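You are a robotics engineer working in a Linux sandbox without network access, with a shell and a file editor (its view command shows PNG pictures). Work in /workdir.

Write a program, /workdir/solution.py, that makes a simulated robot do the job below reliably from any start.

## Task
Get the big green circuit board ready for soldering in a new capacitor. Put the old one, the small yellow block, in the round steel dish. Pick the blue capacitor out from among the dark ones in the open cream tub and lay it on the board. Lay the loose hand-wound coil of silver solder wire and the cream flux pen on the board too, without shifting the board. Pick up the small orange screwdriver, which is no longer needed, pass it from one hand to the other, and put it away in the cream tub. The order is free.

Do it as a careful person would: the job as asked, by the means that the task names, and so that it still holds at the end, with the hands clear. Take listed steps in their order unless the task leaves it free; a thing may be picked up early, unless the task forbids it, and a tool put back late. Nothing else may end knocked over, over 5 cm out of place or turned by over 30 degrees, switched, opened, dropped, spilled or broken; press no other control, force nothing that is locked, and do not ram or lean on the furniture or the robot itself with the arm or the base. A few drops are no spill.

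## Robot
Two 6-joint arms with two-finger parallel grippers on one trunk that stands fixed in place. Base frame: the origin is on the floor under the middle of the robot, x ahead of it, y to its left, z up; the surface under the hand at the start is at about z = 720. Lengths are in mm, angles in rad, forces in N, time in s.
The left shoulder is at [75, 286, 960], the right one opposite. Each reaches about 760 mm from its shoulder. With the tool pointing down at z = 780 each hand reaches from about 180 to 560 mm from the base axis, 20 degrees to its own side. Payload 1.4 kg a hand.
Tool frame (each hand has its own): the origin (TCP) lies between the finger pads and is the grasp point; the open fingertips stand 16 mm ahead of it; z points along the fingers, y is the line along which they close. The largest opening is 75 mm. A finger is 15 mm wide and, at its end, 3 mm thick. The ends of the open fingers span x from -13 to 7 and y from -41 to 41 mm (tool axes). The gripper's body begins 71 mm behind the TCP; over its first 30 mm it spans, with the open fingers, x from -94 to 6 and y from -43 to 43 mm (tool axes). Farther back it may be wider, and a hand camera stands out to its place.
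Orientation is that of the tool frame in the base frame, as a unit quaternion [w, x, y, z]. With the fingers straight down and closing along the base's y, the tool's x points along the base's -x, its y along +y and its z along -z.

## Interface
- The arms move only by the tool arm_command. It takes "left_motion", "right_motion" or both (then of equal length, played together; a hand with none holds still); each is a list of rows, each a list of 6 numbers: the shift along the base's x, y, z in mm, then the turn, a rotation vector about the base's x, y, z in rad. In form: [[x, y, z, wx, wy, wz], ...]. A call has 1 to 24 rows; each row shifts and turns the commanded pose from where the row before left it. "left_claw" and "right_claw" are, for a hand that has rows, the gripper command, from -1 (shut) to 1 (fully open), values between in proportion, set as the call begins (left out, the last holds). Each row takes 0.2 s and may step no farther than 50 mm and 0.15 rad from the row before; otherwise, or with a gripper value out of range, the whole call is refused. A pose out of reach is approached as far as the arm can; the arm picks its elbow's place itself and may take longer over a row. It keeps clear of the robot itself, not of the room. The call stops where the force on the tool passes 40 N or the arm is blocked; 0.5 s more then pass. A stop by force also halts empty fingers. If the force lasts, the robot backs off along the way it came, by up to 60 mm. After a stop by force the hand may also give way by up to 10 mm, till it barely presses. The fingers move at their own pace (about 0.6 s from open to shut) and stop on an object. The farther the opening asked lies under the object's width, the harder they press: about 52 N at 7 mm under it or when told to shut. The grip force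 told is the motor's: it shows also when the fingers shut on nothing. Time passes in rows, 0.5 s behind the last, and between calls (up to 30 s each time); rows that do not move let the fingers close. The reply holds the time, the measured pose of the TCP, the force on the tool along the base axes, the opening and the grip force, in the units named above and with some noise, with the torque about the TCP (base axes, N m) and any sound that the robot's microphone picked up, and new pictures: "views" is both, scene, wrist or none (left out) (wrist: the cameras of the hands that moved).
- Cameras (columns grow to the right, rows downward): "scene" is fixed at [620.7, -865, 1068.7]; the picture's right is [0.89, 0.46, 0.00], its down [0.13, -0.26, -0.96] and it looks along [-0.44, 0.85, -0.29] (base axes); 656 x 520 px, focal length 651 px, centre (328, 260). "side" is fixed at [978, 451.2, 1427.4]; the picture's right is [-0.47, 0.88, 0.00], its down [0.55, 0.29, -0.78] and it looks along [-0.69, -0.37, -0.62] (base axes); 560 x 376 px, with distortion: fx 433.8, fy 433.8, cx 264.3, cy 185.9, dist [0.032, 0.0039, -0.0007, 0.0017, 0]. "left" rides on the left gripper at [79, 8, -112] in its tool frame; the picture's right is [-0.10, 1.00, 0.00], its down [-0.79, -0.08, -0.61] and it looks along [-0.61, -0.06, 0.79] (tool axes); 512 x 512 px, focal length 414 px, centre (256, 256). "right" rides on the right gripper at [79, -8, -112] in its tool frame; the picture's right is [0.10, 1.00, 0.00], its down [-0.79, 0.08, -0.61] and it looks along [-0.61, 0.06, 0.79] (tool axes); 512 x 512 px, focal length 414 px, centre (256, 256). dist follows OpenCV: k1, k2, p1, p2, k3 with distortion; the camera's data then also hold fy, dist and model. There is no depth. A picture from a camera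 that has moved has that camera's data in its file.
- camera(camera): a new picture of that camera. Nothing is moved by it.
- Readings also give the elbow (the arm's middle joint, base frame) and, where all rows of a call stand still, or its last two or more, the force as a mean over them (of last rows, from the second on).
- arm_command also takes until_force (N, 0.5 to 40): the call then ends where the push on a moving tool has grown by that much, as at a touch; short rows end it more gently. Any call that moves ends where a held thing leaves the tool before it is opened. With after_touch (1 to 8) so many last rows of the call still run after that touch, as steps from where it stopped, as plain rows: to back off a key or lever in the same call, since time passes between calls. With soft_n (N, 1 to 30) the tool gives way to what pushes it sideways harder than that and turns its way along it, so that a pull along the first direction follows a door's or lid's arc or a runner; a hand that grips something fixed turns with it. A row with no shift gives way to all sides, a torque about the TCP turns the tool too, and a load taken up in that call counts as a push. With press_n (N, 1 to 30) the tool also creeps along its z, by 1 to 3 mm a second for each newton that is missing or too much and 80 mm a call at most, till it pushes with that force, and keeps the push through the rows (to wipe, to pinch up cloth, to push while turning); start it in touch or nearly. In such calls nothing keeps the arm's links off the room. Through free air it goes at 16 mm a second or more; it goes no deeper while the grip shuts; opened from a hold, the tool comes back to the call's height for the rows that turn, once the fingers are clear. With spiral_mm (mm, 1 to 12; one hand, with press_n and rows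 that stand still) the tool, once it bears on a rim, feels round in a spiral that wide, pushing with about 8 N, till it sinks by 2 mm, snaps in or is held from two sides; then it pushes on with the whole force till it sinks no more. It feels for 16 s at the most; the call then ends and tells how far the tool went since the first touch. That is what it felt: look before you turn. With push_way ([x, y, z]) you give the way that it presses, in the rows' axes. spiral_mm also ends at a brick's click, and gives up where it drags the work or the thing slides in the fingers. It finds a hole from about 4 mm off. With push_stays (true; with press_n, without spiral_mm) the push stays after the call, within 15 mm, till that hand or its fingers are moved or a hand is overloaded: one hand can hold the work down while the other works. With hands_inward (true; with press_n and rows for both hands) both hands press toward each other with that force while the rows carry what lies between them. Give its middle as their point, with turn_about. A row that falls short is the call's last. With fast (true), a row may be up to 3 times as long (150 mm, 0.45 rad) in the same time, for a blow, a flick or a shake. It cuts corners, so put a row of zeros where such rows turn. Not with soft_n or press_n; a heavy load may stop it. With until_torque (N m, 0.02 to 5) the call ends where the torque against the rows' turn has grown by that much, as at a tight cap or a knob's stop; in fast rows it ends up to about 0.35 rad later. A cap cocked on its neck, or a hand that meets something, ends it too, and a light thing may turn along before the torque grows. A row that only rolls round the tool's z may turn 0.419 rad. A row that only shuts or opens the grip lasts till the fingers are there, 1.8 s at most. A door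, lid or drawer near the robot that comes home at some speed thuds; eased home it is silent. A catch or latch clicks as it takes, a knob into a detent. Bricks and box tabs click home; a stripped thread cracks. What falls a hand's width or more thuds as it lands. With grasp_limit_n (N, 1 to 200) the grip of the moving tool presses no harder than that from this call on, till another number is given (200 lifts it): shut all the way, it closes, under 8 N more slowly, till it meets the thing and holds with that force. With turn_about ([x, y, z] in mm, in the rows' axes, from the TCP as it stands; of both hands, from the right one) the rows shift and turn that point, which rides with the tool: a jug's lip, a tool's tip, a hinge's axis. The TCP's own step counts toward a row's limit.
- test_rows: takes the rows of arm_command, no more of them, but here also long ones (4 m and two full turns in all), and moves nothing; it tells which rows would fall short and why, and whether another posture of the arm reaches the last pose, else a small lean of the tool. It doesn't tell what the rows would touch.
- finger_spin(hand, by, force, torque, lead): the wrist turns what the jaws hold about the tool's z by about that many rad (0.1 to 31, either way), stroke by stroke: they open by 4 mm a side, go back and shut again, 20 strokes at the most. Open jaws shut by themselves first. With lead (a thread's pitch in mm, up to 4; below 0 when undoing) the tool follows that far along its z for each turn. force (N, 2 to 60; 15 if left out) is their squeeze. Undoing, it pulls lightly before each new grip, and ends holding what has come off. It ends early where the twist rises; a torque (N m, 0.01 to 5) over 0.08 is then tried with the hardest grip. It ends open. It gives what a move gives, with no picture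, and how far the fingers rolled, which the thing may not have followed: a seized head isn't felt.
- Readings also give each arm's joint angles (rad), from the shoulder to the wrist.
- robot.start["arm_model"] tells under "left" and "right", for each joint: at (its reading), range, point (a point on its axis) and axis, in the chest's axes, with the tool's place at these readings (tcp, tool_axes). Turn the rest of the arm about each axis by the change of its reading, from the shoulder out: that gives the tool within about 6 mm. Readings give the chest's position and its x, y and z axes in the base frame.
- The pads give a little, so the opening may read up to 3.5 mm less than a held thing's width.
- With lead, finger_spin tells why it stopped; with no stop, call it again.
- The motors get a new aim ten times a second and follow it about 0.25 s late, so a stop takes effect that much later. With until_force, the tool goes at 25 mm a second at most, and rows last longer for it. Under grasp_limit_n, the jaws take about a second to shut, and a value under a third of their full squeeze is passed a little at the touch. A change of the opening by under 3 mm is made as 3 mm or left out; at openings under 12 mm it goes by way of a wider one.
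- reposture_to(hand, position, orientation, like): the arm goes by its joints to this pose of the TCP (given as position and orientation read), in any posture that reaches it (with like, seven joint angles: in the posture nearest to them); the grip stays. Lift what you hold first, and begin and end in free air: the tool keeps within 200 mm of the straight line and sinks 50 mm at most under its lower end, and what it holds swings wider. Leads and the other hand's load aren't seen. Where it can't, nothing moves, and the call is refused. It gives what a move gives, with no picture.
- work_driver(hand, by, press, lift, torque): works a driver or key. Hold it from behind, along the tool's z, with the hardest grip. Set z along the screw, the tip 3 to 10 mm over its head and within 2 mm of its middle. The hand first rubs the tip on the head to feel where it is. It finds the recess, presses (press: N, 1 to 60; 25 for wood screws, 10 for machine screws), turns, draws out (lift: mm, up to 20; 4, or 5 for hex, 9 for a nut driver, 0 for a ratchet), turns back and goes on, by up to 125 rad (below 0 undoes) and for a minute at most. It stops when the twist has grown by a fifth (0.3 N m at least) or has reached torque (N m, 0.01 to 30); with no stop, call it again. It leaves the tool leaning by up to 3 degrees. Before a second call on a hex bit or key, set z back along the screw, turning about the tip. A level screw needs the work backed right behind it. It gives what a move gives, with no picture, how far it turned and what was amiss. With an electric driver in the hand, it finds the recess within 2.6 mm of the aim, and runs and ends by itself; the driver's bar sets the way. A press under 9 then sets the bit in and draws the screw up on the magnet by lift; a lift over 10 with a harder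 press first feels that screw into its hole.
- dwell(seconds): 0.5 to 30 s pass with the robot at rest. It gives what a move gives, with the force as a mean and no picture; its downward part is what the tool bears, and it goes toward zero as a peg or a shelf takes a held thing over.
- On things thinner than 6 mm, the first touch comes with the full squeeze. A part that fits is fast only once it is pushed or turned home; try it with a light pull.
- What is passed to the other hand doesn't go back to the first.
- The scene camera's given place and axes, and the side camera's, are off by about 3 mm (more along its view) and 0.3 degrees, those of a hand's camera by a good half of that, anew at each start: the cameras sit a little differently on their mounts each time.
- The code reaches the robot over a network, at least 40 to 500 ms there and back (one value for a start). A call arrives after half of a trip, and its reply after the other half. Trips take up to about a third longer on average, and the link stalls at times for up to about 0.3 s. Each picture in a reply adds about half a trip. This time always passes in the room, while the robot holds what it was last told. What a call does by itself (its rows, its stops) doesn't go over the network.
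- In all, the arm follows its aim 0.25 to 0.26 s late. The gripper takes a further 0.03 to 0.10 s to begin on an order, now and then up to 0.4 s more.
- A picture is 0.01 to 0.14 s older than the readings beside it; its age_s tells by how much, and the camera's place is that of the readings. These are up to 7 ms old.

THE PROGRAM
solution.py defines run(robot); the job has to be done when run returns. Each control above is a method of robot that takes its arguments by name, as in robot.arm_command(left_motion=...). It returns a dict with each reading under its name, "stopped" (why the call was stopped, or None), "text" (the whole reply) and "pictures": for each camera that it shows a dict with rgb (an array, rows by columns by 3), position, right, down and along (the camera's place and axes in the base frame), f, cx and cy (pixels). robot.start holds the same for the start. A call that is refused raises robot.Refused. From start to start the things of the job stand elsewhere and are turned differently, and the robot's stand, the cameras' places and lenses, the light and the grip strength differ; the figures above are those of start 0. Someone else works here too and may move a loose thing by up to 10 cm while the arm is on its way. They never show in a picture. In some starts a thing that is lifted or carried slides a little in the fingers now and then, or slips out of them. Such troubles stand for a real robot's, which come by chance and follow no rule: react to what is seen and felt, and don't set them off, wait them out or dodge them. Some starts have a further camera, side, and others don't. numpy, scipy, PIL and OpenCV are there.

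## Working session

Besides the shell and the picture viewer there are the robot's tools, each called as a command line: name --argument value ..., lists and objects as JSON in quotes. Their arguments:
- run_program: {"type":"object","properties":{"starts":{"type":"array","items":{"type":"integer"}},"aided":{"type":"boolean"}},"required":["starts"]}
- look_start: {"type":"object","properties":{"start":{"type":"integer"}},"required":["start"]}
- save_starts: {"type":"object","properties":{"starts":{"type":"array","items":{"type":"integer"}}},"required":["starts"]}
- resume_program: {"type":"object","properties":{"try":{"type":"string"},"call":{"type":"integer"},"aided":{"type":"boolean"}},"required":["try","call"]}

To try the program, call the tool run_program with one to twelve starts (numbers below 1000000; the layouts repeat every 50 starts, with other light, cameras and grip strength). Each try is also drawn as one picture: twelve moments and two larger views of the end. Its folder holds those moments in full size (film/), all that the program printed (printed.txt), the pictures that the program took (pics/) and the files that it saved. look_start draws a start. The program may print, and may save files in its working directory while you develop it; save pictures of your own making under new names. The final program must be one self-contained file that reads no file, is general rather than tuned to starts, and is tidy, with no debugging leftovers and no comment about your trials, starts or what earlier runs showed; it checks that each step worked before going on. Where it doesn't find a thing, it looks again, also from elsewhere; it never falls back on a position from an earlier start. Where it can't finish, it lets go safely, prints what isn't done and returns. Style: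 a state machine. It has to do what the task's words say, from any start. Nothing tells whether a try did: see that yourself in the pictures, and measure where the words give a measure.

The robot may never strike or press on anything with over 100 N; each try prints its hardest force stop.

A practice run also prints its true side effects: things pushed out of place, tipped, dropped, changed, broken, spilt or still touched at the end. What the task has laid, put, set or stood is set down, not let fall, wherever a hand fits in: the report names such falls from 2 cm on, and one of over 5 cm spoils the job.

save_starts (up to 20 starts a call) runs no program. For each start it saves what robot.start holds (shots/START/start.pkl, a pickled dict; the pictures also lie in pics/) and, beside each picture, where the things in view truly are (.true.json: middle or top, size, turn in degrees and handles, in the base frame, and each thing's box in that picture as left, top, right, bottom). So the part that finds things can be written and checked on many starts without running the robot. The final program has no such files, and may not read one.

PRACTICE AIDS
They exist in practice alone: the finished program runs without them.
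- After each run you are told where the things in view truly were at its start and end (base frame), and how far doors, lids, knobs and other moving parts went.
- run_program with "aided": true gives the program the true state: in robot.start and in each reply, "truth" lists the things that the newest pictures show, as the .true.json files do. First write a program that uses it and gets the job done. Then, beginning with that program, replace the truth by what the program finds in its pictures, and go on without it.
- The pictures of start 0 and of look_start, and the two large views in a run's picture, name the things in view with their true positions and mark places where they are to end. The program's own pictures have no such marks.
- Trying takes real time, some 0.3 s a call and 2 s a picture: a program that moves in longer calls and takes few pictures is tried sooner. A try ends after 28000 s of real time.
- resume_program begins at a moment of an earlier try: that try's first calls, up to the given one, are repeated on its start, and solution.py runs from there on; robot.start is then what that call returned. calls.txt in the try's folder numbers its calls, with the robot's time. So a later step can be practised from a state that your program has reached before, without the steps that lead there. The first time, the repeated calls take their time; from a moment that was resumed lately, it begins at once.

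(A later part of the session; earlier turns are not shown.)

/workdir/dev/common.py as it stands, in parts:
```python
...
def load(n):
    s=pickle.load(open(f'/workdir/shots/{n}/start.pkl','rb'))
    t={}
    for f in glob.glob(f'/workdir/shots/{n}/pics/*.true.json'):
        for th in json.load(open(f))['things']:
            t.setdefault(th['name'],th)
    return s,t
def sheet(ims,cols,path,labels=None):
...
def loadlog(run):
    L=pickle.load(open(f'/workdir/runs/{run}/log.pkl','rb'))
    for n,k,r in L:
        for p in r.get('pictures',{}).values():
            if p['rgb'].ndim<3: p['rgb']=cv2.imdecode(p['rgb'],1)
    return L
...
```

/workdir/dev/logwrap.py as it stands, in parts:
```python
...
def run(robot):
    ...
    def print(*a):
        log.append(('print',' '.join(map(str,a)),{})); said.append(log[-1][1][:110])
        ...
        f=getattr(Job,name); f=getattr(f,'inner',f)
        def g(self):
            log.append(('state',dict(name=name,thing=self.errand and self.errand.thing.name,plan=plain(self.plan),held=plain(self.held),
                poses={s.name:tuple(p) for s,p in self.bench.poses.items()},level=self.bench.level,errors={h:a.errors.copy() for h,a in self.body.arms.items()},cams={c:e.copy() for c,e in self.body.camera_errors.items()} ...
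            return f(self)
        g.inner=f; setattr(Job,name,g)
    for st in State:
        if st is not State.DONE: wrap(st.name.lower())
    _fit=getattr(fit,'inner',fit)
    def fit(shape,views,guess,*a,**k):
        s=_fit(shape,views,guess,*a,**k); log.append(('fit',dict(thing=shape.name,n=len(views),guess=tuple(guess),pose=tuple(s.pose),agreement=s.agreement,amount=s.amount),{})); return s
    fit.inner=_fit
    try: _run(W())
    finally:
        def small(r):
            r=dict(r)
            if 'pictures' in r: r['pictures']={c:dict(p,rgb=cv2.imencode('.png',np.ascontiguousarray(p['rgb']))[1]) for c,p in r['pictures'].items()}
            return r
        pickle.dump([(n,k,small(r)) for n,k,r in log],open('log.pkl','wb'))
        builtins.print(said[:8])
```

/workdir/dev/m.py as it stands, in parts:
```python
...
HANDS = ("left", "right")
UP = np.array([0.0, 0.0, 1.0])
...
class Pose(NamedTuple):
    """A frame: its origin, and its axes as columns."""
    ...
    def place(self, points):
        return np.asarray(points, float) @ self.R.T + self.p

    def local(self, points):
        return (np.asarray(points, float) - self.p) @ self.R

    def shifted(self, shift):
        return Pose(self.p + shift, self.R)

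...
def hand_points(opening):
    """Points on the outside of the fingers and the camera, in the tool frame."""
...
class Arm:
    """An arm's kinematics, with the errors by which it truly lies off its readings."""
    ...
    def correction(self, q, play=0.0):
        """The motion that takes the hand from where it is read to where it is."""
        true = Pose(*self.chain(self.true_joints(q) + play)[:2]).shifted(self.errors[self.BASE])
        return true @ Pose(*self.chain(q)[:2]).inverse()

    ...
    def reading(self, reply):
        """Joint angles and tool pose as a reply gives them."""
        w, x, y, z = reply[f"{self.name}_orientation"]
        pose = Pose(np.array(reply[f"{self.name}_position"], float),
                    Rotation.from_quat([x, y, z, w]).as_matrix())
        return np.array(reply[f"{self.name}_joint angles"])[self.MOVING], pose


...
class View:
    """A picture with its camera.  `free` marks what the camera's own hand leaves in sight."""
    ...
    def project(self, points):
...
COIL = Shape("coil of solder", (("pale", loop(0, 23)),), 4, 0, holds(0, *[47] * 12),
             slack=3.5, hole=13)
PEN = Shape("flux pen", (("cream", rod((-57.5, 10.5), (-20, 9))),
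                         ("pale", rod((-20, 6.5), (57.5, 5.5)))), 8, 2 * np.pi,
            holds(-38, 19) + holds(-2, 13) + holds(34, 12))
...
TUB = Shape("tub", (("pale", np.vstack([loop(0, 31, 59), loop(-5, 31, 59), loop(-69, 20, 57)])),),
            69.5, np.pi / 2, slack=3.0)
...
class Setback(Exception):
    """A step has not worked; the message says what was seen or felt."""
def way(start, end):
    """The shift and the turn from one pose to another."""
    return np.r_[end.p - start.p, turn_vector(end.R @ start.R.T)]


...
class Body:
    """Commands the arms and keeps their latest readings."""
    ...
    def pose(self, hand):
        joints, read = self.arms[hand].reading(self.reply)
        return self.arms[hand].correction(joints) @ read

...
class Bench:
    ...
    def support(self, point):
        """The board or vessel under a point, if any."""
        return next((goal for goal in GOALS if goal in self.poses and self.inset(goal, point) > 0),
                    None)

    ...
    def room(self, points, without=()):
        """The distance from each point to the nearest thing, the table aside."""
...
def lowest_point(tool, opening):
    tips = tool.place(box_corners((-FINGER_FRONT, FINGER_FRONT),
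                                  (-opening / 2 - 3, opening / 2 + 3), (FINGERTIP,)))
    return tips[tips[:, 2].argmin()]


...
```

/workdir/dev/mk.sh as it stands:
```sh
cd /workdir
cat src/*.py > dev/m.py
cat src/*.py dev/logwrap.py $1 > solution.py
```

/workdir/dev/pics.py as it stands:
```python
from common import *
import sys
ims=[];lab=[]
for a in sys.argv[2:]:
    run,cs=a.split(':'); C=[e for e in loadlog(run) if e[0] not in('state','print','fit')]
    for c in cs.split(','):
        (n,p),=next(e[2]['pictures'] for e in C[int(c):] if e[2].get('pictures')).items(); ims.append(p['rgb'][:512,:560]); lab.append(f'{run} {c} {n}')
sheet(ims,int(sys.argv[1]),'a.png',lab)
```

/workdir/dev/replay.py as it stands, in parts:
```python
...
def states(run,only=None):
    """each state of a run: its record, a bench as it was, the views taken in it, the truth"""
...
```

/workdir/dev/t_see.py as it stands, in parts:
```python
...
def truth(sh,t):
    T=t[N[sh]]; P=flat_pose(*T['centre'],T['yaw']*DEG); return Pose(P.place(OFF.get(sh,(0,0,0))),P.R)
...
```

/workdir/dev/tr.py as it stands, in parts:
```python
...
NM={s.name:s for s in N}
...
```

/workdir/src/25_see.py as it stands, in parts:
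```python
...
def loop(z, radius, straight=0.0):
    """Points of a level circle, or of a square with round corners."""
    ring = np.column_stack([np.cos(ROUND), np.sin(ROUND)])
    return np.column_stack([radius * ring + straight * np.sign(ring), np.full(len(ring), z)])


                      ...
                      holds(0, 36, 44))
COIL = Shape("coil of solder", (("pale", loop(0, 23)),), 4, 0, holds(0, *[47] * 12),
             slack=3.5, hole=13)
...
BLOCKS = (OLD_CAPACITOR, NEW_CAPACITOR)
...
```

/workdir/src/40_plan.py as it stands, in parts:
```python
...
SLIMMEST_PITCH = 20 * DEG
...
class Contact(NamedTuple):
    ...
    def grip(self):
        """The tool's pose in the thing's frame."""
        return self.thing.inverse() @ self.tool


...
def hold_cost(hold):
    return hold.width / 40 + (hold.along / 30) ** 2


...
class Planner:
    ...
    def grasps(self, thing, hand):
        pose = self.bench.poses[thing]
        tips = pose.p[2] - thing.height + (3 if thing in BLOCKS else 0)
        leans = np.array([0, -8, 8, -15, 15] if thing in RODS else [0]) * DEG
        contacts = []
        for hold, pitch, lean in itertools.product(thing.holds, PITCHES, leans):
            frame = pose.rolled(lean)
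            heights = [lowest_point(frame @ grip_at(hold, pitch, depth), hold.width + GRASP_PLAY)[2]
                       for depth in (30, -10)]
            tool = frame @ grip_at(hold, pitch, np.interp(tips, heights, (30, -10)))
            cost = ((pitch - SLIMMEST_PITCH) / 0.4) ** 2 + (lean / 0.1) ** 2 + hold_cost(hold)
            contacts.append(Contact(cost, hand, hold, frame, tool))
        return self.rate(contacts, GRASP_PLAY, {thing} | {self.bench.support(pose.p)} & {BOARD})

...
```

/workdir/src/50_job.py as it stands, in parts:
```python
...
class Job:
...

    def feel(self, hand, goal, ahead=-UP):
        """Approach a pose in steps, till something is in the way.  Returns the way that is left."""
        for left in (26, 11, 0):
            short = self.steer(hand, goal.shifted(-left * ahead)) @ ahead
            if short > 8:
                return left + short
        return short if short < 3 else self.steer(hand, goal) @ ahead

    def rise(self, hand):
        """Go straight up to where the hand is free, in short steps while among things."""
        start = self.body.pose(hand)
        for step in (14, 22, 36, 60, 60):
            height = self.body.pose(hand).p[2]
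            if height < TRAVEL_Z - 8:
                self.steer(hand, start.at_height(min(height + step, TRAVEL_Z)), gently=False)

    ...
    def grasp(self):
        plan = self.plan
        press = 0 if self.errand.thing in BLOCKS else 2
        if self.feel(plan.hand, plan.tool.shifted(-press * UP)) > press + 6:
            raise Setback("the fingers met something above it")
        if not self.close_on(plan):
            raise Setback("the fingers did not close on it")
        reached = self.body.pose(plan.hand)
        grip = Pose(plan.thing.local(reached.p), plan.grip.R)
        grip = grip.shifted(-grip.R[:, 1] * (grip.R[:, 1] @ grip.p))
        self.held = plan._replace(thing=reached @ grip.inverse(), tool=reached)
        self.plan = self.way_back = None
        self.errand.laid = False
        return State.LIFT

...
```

```bash
cd /workdir/dev; python tr.py 012_start13 | cut -c1-200 | head -5; python tr.py 012_start13 48 62 | cut -c1-140; python tr.py 012_start58 | cut -c1-220; python tr.py 012_start58 50 66 | cut -c1-140
```

```text
survey@0 
choose@21 aim:yell@21 grasp@26 lift@30 carry@34 set_down@38 check@43 
choose@49 aim:coil@49 grasp@54 !! coil of solder: the fingers did not close on it recover@58 
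choose@60 find:coil@60 aim:coil@70 grasp@74 !! coil of solder: the fingers did not close on it recover@78 
choose@80 find:coil@80 aim:coil@90 grasp@94 !! coil of solder: the fingers did not close on it recover@98 
48 r 2 (0 0 0)  -> (500.2 -239.4 837.5) F (-2 -0 -2) w74.5  T(504 -239 735)
49 cam right T(504 -239 735) 177 t0
   fit yellow capacitor 1 (499.9 -240.4 736.3) -2 0.90 0.56
   fit yellow capacitor 1 (499.8 -240.3 736.3) -2 0.90 0.56
== choose yellow capacitor None
== aim coil of solder None
50 r 15 (-215 -254 100)  -> (285.9 -498.8 938.1) F (-3 2 -2) w74.5  T(481 358 728)
51 l 12 (186 -139 -104)  -> (476.6 362.4 840.5) F (-2 1 3) w75.1  T(481 358 728)
52 l 2 (0 0 0)  -> (476.8 362.1 840.5) F (-0 0 1) w70.9  T(481 358 728)
53 l 13 (-2 -2 -58) uf -> (475.4 359.9 785.1) F (2 1 2) w70.9  T(481 358 728)
54 cam left T(481 358 728) -86 t0
   fit coil of solder 1 (476.3 358.1 729.2) -1 0.98 0.98
   fit coil of solder 1 (476.3 358.1 729.2) -1 0.96 0.96
== grasp coil of solder (471 358 743)
55 l 5 (-5 -1 -18) uf -> (470.1 357.8 768.0) F (0 1 1) w70.9  T(481 358 728)
56 l 5 (0 1 -15) uf -> (470.1 358.7 750.3) F (-0 0 2) w70.9  T(481 358 728)
57 l 3 (0 -1 -11) uf -> (471.0 358.0 739.8) F (2 1 0) w70.9  T(481 358 728)
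58 l 2 (0 0 0)  -> (470.6 358.4 738.9) F (-1 -1 1) w0.0  T(481 359 728)
!! coil of solder: the fingers did not close on it
== recover coil of solder (471 358 743)
59 l 2 (0 0 0)  -> (471.6 358.9 739.2) F (1 1 0) w71.3  T(472 356 728)
60 l 6 (12 3 56)  -> (475.9 360.3 782.8) F (2 -0 -2) w71.3  T(472 356 728)
== choose coil of solder None
== find coil of solder None
61 l 3 (-1 0 13)  -> (476.3 360.2 795.9) F (0 -0 -2) w71.3  T(472 356 728)
62 l 3 (-0 0 21)  -> (476.4 360.0 817.3) F (1 0 -4) w71.3  T(472 356 728)
survey@0 
choose@21 aim:yell@21 grasp@26 lift@30 carry@34 set_down@38 check@43 
choose@49 aim:coil@49 grasp@54 !! coil of solder: the fingers did not close on it recover@58 
choose@60 find:coil@60 aim:coil@70 grasp@74 !! coil of solder: the fingers met something above it recover@77 
choose@79 find:coil@79 aim:coil@89 grasp@93 !! coil of solder: the fingers met something above it recover@96 
choose@98 find:coil@98 aim:coil@108 grasp@112 !! coil of solder: the fingers did not close on it recover@116 
choose@118 find:coil@118 aim:coil@128 grasp@132 !! coil of solder: the fingers did not close on it recover@137 
choose@139 find:coil@139 !! coil of solder: the coil of solder is not in sight recover@171 
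choose@171 find:coil@171 aim:coil@179 grasp@183 !! coil of solder: the fingers met something above it recover@186 
choose@188 aim:blue@188 grasp@195 lift@199 carry@203 set_down@207 check@212 
choose@217 aim:flux@217 !! flux pen: no hand can take it and bring it to its place recover@217 
choose@217 find:flux@217 aim:flux@225 grasp@231 !! flux pen: the fingers met something above it recover@233 
choose@235 find:flux@235 aim:flux@247 !! flux pen: no hand can take it and bring it to its place recover@247 
choose@247 find:flux@247 aim:flux@254 grasp@258 lift@262 pass_over@266 carry@278 set_down@283 check@288 
choose@294 aim:scre@294 grasp@299 lift@303 pass_over@307 carry@319 set_down@324 check@329 
choose@335 review@335 finish@351 !! Not done: the coil of solder is not at the circuit board. 
50 r 20 (-211 -377 90)  -> (288.8 -498.1 939.0) F (-0 1 -2) w74.9  T(475 403 728)
51 l 10 (183 -89 -108)  -> (465.3 406.5 841.3) F (-4 -0 1) w74.9  T(475 403 728)
52 l 2 (0 0 0)  -> (466.4 405.6 841.1) F (-2 0 2) w70.9  T(475 403 728)
53 l 13 (-2 -2 -58) uf -> (464.3 403.8 784.0) F (-1 0 1) w70.9  T(475 403 728)
54 cam left T(475 403 728) -54 t0
   fit coil of solder 1 (467.8 402.0 728.1) 1 1.00 1.00
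   fit coil of solder 1 (467.9 402.2 727.8) 2 0.98 0.98
== grasp coil of solder (462 402 742)
55 l 5 (-3 -1 -18) uf -> (461.5 402.2 764.8) F (0 -0 2) w70.9  T(475 403 728)
56 l 4 (0 1 -15) uf -> (462.9 403.2 749.6) F (2 0 2) w70.9  T(475 403 728)
57 l 4 (-0 -1 -11) uf -> (462.2 401.9 739.5) F (1 0 2) w70.9  T(475 403 728)
58 l 2 (0 0 0)  -> (462.1 401.8 739.4) F (0 -0 2) w0.0  T(526 398 728)
!! coil of solder: the fingers did not close on it
== recover coil of solder (462 402 742)
59 l 2 (0 0 0)  -> (462.1 401.8 739.3) F (-1 -1 2) w71.6  T(526 398 728)
60 l 6 (10 4 57)  -> (466.8 402.8 784.6) F (0 1 -3) w71.6  T(526 398 728)
== choose coil of solder None
== find coil of solder None
61 l 3 (0 -1 14)  -> (467.2 402.6 799.0) F (-0 1 -2) w71.6  T(526 398 728)
62 l 3 (-1 0 22)  -> (467.8 402.8 820.8) F (-0 0 -2) w71.6  T(526 398 728)
63 l 3 (-1 -0 15)  -> (467.2 402.8 835.7) F (-0 0 -2) w71.6  T(526 398 728)
64 l 2 (0 0 0)  -> (466.8 402.9 836.4) F (-0 0 -2) w74.9  T(526 398 728)
65 l 4 (-2 -1 39)  -> (467.8 402.2 878.9) F (-2 1 -1) w74.9  T(526 398 728)
66 cam left T(526 398 728) -37 t0
```

```bash
cd /workdir/dev; cat > t_g.py <<'E'
from tr import *
for run in sum((runs(p) for p in sys.argv[1:]),[]):
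    L=loadlog(run); A={h:Arm(h,L[0][2]) for h in HANDS}; st=None; out=[]
    for n,k,r in L:
        if n=='state':
            st=k
            for h in HANDS: A[h].errors=k['errors'][h]
        if n=='arm_command' and st['name']=='grasp':
            h=st['plan']['hand']
            if k.get(h+'_claw')==-1:
                sh=NM[st['thing']]; q,P=A[h].reading(prev); P=A[h].correction(q)@P
                tip=lowest_point(P,prev[h+'_gripper_width'])[2]
                out.append('%s b%+.0f t%+.0f F%.0f w%.0f'%(sh.name[:3],st['plan']['thing'][0][2]-sh.height-st['level'],tip-st['level'],prev[h+'_wrist_force'][2],r[h+'_gripper_width']))
            prev=r
    print(run[9:],'%.0f'%st['level'],' | '.join(out[:7]))
E
python t_g.py '010*' '012*'; python tr.py 012_start58 74 140 | grep -v "fit\|cam" | grep -A5 "== grasp" | cut -c1-120
```

```text
0 720 yel b-1 t+1 F2 w19 | coi b+7 t+5 F3 w49 | blu b+22 t+26 F1 w35 | scr b-0 t+2 F8 w11
2 719 yel b+0 t+5 F1 w19 | coi b+6 t+0 F1 w48 | blu b+21 t+20 F1 w43 | flu b+1 t+0 F5 w10 | scr b+0 t-2 F2 w11
3 718 yel b+0 t+1 F2 w19 | coi b+6 t+4 F2 w49 | blu b+20 t+23 F2 w35 | flu b+1 t-1 F5 w10 | scr b-0 t-2 F5 w11
4 719 yel b+1 t+4 F1 w19 | coi b+6 t+4 F2 w49 | blu b+20 t+22 F2 w35 | flu b+1 t+1 F6 w10 | scr b+1 t+3 F10 w11
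5 716 yel b-1 t+1 F3 w19 | coi b+9 t+7 F2 w49 | blu b+23 t+26 F2 w35 | flu b-1 t-1 F6 w10 | scr b+1 t-0 F5 w11
7 720 yel b-1 t+3 F2 w19 | coi b+7 t+3 F2 w48 | blu b+22 t+25 F1 w35 | flu b-0 t-1 F5 w10 | scr b+1 t+0 F9 w11
8 722 yel b+0 t+3 F2 w19 | coi b+8 t+4 F3 w46 | blu b+23 t+29 F4 w35 | scr b+8 t+6 F8 w11
9 720 yel b-1 t+2 F2 w19 | coi b+6 t+6 F2 w48 | blu b+22 t+24 F2 w35 | flu b-1 t-0 F7 w11 | scr b-1 t-0 F3 w11
13 719 yel b-1 t+3 F3 w19 | coi b+6 t+4 F0 w0 | coi b+8 t+7 F3 w0 | coi b+7 t+6 F2 w0 | coi b+7 t+5 F0 w0 | coi b+7 t+6 F1 w0 | coi b+8 t+5 F2 w0
31 717 yel b-1 t+3 F1 w19 | coi b+7 t+5 F2 w50 | blu b+26 t+31 F2 w35 | flu b+0 t+2 F6 w18 | scr b-1 t+1 F4 w11
50 719 yel b-1 t+2 F3 w19 | coi b+4 t+5 F3 w49 | blu b+22 t+27 F2 w35 | flu b+2 t+1 F2 w11 | scr b-0 t+0 F5 w11
58 717 yel b-1 t+2 F3 w19 | coi b+7 t+5 F2 w0 | coi b+9 t+7 F2 w0 | coi b+8 t+12 F4 w0 | blu b+23 t+27 F3 w35 | flu b+5 t+5 F2 w18 | scr b+0 t-0 F7 w11
== grasp coil of solder (520 387 744)
75 l 5 (3 -6 -18) uf -> (517.8 388.4 773.0) F (-6 1 4) w70.9  T(526 398 728)
76 l 6 (-0 0 -17) uf -> (518.4 388.1 754.8) F (-2 1 4) w70.9  T(526 398 728)
77 l 4 (1 -0 -12) uf -> (523.6 388.7 752.6) F (1 1 6) w70.9  T(526 398 728)
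!! coil of solder: the fingers met something above it
== recover coil of solder (520 387 744)
--
== grasp coil of solder (517 407 743)
94 l 6 (-3 5 -21) uf -> (517.0 406.3 767.2) F (-5 -2 3) w70.9  T(526 398 728)
95 l 5 (0 -1 -15) uf -> (517.6 406.8 753.1) F (-2 -1 2) w70.9  T(526 398 728)
96 l 4 (-0 -0 -11) uf -> (518.3 405.8 751.9) F (-7 -2 7) w70.9  T(526 398 728)
!! coil of solder: the fingers met something above it
== recover coil of solder (517 407 743)
--
== grasp coil of solder (514 393 744)
113 l 6 (-5 -1 -20) uf -> (513.0 393.3 767.5) F (-0 1 2) w70.9  T(526 398 728)
114 l 4 (0 0 -15) uf -> (513.3 392.8 751.9) F (5 2 1) w70.9  T(526 398 728)
115 l 4 (2 1 -10) uf -> (513.0 392.6 741.3) F (-6 -1 2) w70.9  T(526 398 728)
116 l 2 (0 0 0)  -> (516.1 394.3 743.8) F (-4 -1 3) w0.0  T(535 397 728)
!! coil of solder: the fingers did not close on it
--
== grasp coil of solder (522 400 743)
133 l 6 (-3 2 -21) uf -> (520.6 399.7 767.5) F (1 1 1) w70.9  T(535 397 728)
134 l 5 (1 -2 -15) uf -> (519.7 398.2 751.2) F (-2 -1 1) w70.9  T(535 397 728)
135 l 4 (3 2 -9) uf -> (522.9 398.8 747.1) F (0 -0 4) w70.9  T(535 397 728)
136 l 3 (-0 0 -2) uf -> (522.7 399.5 746.5) F (-5 -1 4) w70.9  T(535 397 728)
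137 l 2 (0 0 0)  -> (521.5 399.9 739.9) F (-3 -0 2) w0.0  T(535 397 728)
```

```bash
cd /workdir/dev; python pics.py 3 012_start58:54,74,66 012_start50:62,63,72; python - <<'E'
from common import *
for n in (0,8,13): print(load(n)[1]['hand coil of solder'])
import collections
C=collections.Counter()
for n in range(36):
    t=load(n)[1]
    for k in t: C[k]+=1
print(C)
E
```

```text
{'name': 'hand coil of solder', 'centre': [489.0, 421.0, 728.0], 'size': [101.0, 44.0, 8.0], 'yaw': 95.0, 'tilt': 0, 'foot_top_z': [724.0, 732.0], 'box': [350, 322, 406, 356]}
{'name': 'hand coil of solder', 'centre': [488.0, 383.0, 728.0], 'size': [101.0, 44.0, 8.0], 'yaw': -54.0, 'tilt': 0, 'foot_top_z': [724.0, 732.0], 'box': [382, 281, 423, 308]}
{'name': 'hand coil of solder', 'centre': [482.0, 334.0, 728.0], 'size': [101.0, 44.0, 8.0], 'yaw': -86.0, 'tilt': 0, 'foot_top_z': [724.0, 732.0], 'box': [305, 323, 352, 354]}
Counter({'yellow film capacitor': 36, 'steel dish': 36, 'blue film capacitor': 36, 'green circuit board': 36, 'hand coil of solder': 36, 'flux pen': 36, 'orange screwdriver': 36, 'open parts tub': 36, 'brown four microfarad capacitor': 36, 'black one microfarad capacitor': 36, 'brown five microfarad capacitor': 36, 'black point-three microfarad capacitor': 36, 'black eight microfarad capacitor': 36, 'black one-point-five microfarad capacitor': 36, 'black two microfarad capacitor': 35, 'black wire offcut': 21, 'red test probe': 15, 'ring magnifier': 1})
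```

View /workdir/dev/a.png

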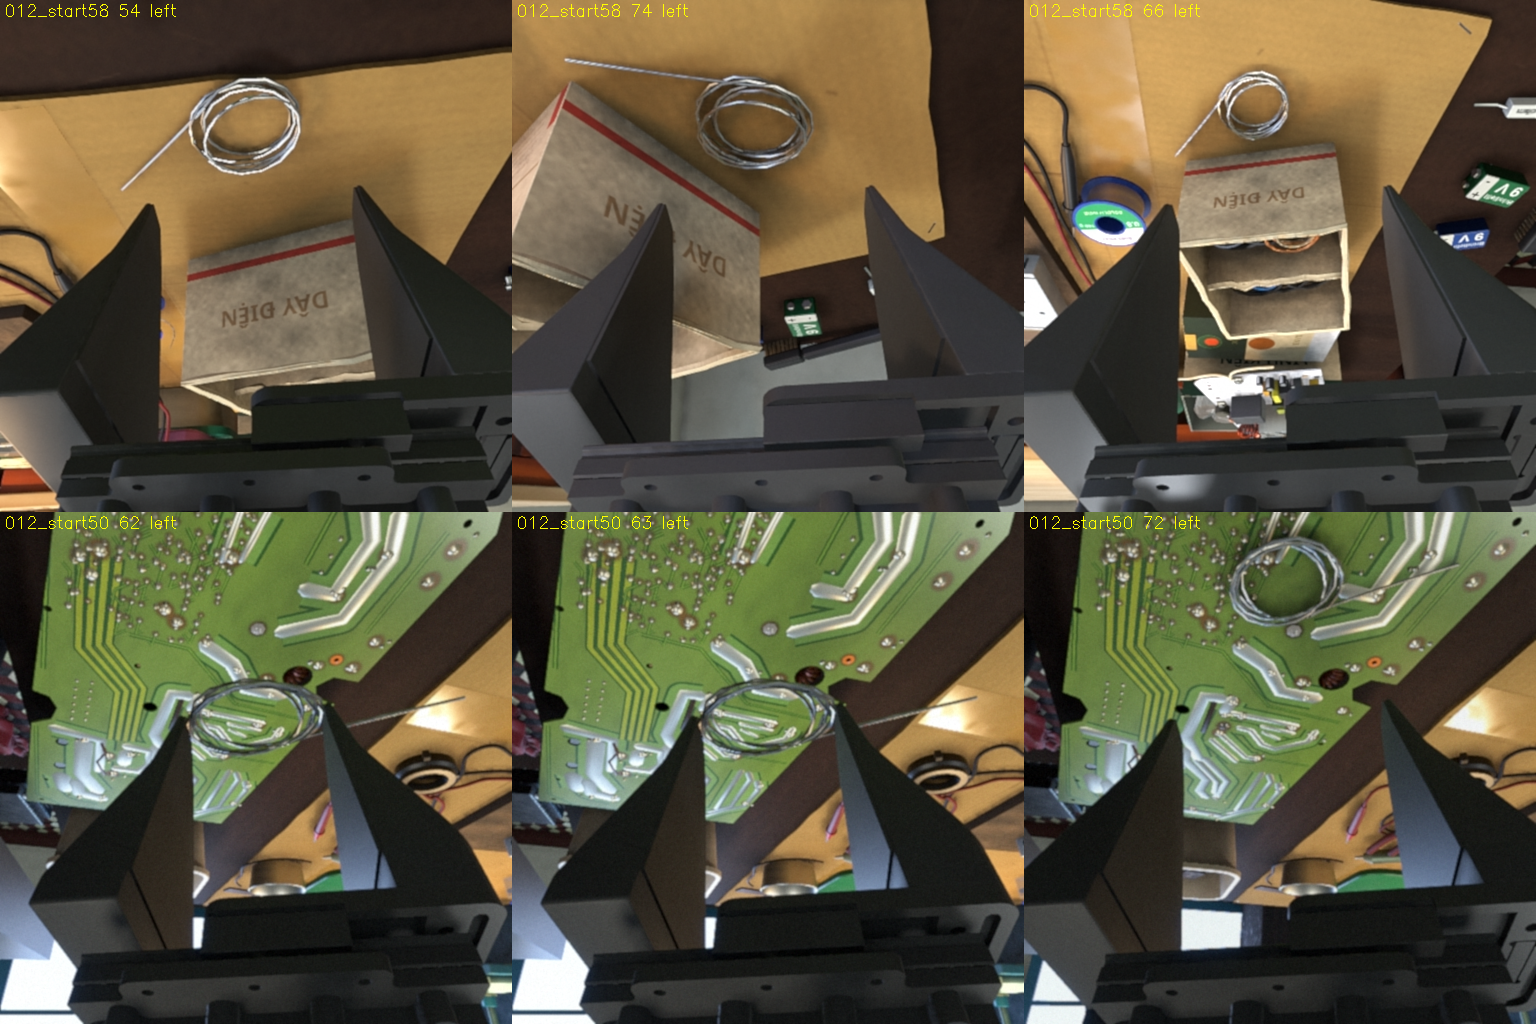

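```bash
cd /workdir/dev; python - <<'E'
from replay import *
from t_see import truth
ims=[];lab=[]
for n in range(36):
    s,t=load(n); P=truth(COIL,t)
    if 'side' not in s['pictures']: print(n,'no side'); continue
    v=View(s['pictures']['side']); c=v.project(P.p); k=1.35
    im=cv2.warpAffine(v.rgb,np.array([[k,0,80-k*c[0]],[0,k,60-k*c[1]]]),(160,140)); cv2.circle(im,(80,60),3,(255,0,0),-1)
    ims.append(im); lab.append('%d %d %d'%(n,*P.p[:2]))
sheet(ims,9,'a.png',lab)
E
```

```text
(no output)
```

View /workdir/dev/a.png

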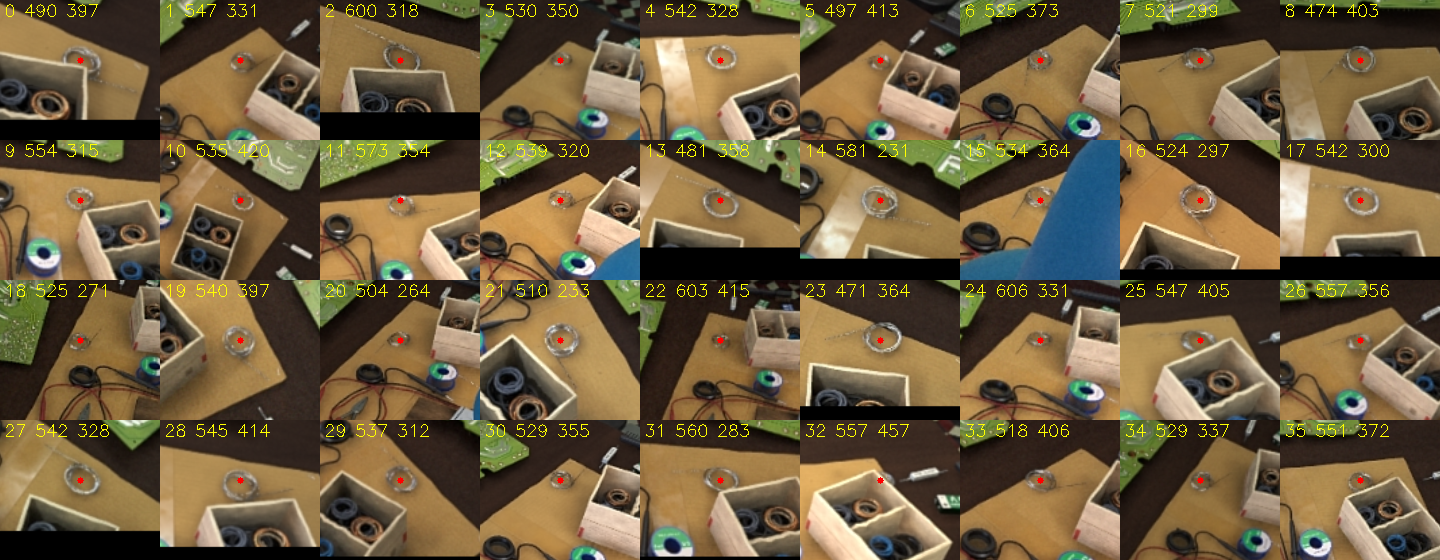

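```bash
cd /workdir; python - <<'E'
p='src/50_job.py'; s=open(p).read()
a=s.index('    def feel('); b=s.index('    def rise(')
s=s[:a]+'''    def feel(self, hand, goal, ahead=-UP, to_touch=False):
        """Approach a pose in steps, unless something is in the way, and `to_touch` go on a
        little beyond it till something is.  Returns the way that is left."""
        for left in (26, 11) + ((-6, -11, -16) if to_touch else (0,)):
            short = self.steer(hand, goal.shifted(-left * ahead)) @ ahead
            if short > (8 if left > 0 else 3.5):
                break
        return left + short

'''+s[b:]
s=s.replace('''        press = 0 if self.errand.thing in BLOCKS else 2
        if self.feel(plan.hand, plan.tool.shifted(-press * UP)) > press + 6:
            raise Setback("the fingers met something above it")
''','''        to_touch = self.errand.thing not in BLOCKS and self.bench.support(plan.thing.p) is None
        left = self.feel(plan.hand, plan.tool, to_touch=to_touch)
        if left > 8:
            raise Setback("the fingers met something above it")
''')
s=s.replace('''        grip = Pose(plan.thing.local(reached.p), plan.grip.R)
''','''        grip = Pose(plan.thing.local(reached.p - to_touch * left * UP), plan.grip.R)
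''')
open(p,'w').write(s)
p='src/25_see.py'; s=open(p).read()
s=s.replace('(("pale", loop(0, 23)),), 4, 0','(("pale", loop(0, 23)),), 6, 0')
open(p,'w').write(s)
p='src/40_plan.py'; s=open(p).read()
s=s.replace('''            cost = ((pitch - SLIMMEST_PITCH) / 0.4) ** 2 + (lean / 0.1) ** 2 + hold_cost(hold)
''','''            cost = (((pitch - SLIMMEST_PITCH) / 0.4) ** 2 + (lean / 0.1) ** 2 + hold_cost(hold)
                    + (1 - tool.R[1, 1]) * (4 if thing is COIL else 0.3))
''')
open(p,'w').write(s)
p='dev/logwrap.py'; s=open(p).read()
s=s.replace('''    _fit=getattr''','''    _st=getattr(Body.steer,'inner',Body.steer)
    def steer(self,hand,goal,*a,**k):
        p=self.pose(hand).p; _st(self,hand,goal,*a,**k); log[-1]=(log[-1][0],dict(log[-1][1],goal=goal.p,step=goal.p-p,miss=way(goal,self.pose(hand))),log[-1][2])
    steer.inner=_st; Body.steer=steer
    _fit=getattr''')
s=s.replace("builtins.print(said[:8])","builtins.print(len(said),list(dict.fromkeys(said))[:6])")
open(p,'w').write(s)
E
sh dev/mk.sh; cd dev; python tr.py 012_start58 217 258 | grep -v "fit\|cam" | cut -c1-130; python tr.py 012_start31 | tail -5
```

```text
== choose blue capacitor None
== aim flux pen None
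!! flux pen: no hand can take it and bring it to its place
== recover flux pen None
== choose flux pen None
== find flux pen None
218 r 2 (0 0 0)  -> (293.7 -499.9 943.4) F (-2 1 0) w74.9  T(239 -225 728)
219 l 14 (-17 72 106)  -> (280.4 500.0 941.2) F (-5 -4 -2) w74.9  T(239 -225 728)
220 r 14 (-7 313 -61)  -> (289.9 -195.5 881.4) F (4 1 0) w74.9  T(239 -225 728)
222 r 10 (2 -54 1)  -> (288.6 -248.5 881.7) F (2 1 0) w74.9  T(239 -225 728)
224 r 17 (-43 55 0)  -> (250.3 -197.2 884.0) F (2 1 -0) w74.9  T(239 -225 728)
== aim flux pen None
226 r 15 (49 -314 60)  -> (292.1 -498.5 942.9) F (-4 3 -2) w74.9  T(239 -225 728)
227 l 16 (190 -328 -59)  -> (470.9 159.4 884.8) F (-11 2 -1) w74.9  T(239 -225 728)
228 l 15 (-185 -346 -48)  -> (275.5 -197.6 839.5) F (1 2 -0) w74.9  T(239 -225 728)
229 l 2 (0 0 0)  -> (275.2 -197.3 839.3) F (-3 6 -0) w42.8  T(239 -225 728)
230 l 13 (-2 1 -56) uf -> (274.1 -198.8 786.5) F (1 -1 2) w42.8  T(239 -225 728)
== grasp flux pen (266 -205 742)
232 l 6 (-9 -6 -21) uf -> (266.4 -207.0 770.6) F (-1 1 3) w42.8  T(239 -225 728)
233 l 5 (3 2 -17) uf -> (268.0 -206.9 768.8) F (2 -2 8) w42.8  T(239 -225 728)
!! flux pen: the fingers met something above it
== recover flux pen (266 -205 742)
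234 l 2 (0 0 0)  -> (267.6 -207.6 768.3) F (-3 6 7) w42.8  T(239 -225 728)
235 l 5 (11 3 47)  -> (272.1 -198.7 777.6) F (3 -6 -3) w42.8  T(239 -225 728)
== choose flux pen None
== find flux pen None
236 r 2 (0 0 0)  -> (292.5 -499.2 943.1) F (-2 2 -1) w74.9  T(239 -225 728)
237 l 3 (-3 -2 9)  -> (270.3 -196.8 785.0) F (2 -3 -2) w42.8  T(239 -225 728)
238 l 3 (1 0 18)  -> (272.4 -198.5 806.4) F (6 -10 -2) w42.8  T(239 -225 728)
239 l 4 (-1 0 29)  -> (270.6 -197.6 833.1) F (-0 2 -3) w42.8  T(239 -225 728)
240 l 16 (181 377 41)  -> (470.3 181.7 880.6) F (8 -3 0) w42.8  T(239 -225 728)
241 l 15 (-185 299 56)  -> (288.4 500.1 938.2) F (6 3 0) w42.8  T(239 -225 728)
242 r 14 (-12 308 -61)  -> (284.5 -202.5 882.9) F (5 0 2) w74.9  T(239 -225 728)
244 r 10 (0 -54 1)  -> (282.2 -254.1 882.9) F (3 -0 1) w74.9  T(239 -225 728)
246 r 17 (-41 90 -1)  -> (246.4 -168.4 882.8) F (-1 0 1) w74.9  T(239 -225 728)
== aim flux pen None
!! flux pen: no hand can take it and bring it to its place
== recover flux pen None
== choose flux pen None
== find flux pen None
248 r 2 (0 0 0)  -> (246.1 -168.3 882.8) F (1 0 -0) w74.9  T(239 -225 728)
249 r 10 (50 -29 1)  -> (291.3 -197.7 883.8) F (-4 -1 -2) w74.9  T(239 -225 728)
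251 r 10 (2 -54 1)  -> (293.2 -247.8 883.3) F (6 0 -0) w74.9  T(239 -225 728)
253 r 18 (-45 29 2)  -> (252.4 -222.3 884.0) F (0 1 0) w74.9  T(239 -225 728)
== aim flux pen None
255 r 10 (29 9 -46)  -> (275.1 -211.8 840.8) F (-5 -0 -0) w74.9  T(239 -225 728)
256 r 2 (0 0 0)  -> (275.4 -212.0 840.6) F (-3 0 1) w42.8  T(239 -225 728)
257 r 12 (-11 1 -49) uf -> (269.7 -211.9 792.8) F (1 -0 2) w42.8  T(239 -225 728)
== grasp flux pen (268 -212 744)
choose@83 find:blue@83 aim:blue@94 grasp@100 lift@104 carry@107 set_down@112 check@117 
choose@122 aim:flux@122 grasp@127 lift@132 pass_over@136 carry@148 set_down@153 check@158 
choose@163 aim:scre@163 grasp@168 lift@173 pass_over@177 carry@189 set_down@194 check@200 !! screwdriver: it is not seen where it was laid recover@206 
choose@206 find:scre@206 
choose@244 review@244 finish@264 
```

```bash
cd /workdir/dev; python pics.py 3 012_start58:221,231,258; python - <<'E'
from replay import *
for S in states('012_start58',()):
    if S.name=='grasp' and S.thing is PEN:
        B=S.bench; c=S.plan; pts=hand_points(c.hold.width+24)
        from t_plan import ang
        for dz in (0,10,27,45):
            P=c.tool.shifted(dz*UP).place(pts); g=B.room(P,{PEN}); print(c.hand,ang(c.tool),c.cost,dz,g.min(),pts[g.argmin()],B.poses[TUB].local(P[g.argmin()]),P[:,0].min())
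E
```

```text
left [-156   30   15] 14.900437304902308 0 -0.8534330697730859 [  7.  -41.8 -48. ] [-81.2 -27.6 -19.7] 189.69330006103138
left [-156   30   15] 14.900437304902308 10 0.25496128427042564 [ -5.8 -41.8 -48. ] [-88.2 -18.8  -3.5] 189.69330006103138
left [-156   30   15] 14.900437304902308 27 -0.7364976567091459 [  7.  -39.2 -40. ] [-87.2 -28.1   1.3] 189.69330006103138
left [-156   30   15] 14.900437304902308 45 11.880823339084495 [  7.  -34.6 -24. ] [-98.5 -28.4   7.1] 189.69330006103138
right [26  0 15] 24.15230683397344 0 2.9539399353154963 [-46.2  36.7 -32. ] [-91.  -58.3  -2.9] 176.55686348417325
right [26  0 15] 24.15230683397344 10 6.205039401950902 [-46.2  36.7 -32. ] [-91.  -58.3   7.1] 176.55686348417325
right [26  0 15] 24.15230683397344 27 14.885720107648506 [-31.8  32.5 -16. ] [-101.6  -48.6    7.6] 176.55686348417325
right [26  0 15] 24.15230683397344 45 24.096243694329086 [-19.   28.5   0. ] [-111.   -39.9    9.1] 176.55686348417325
```

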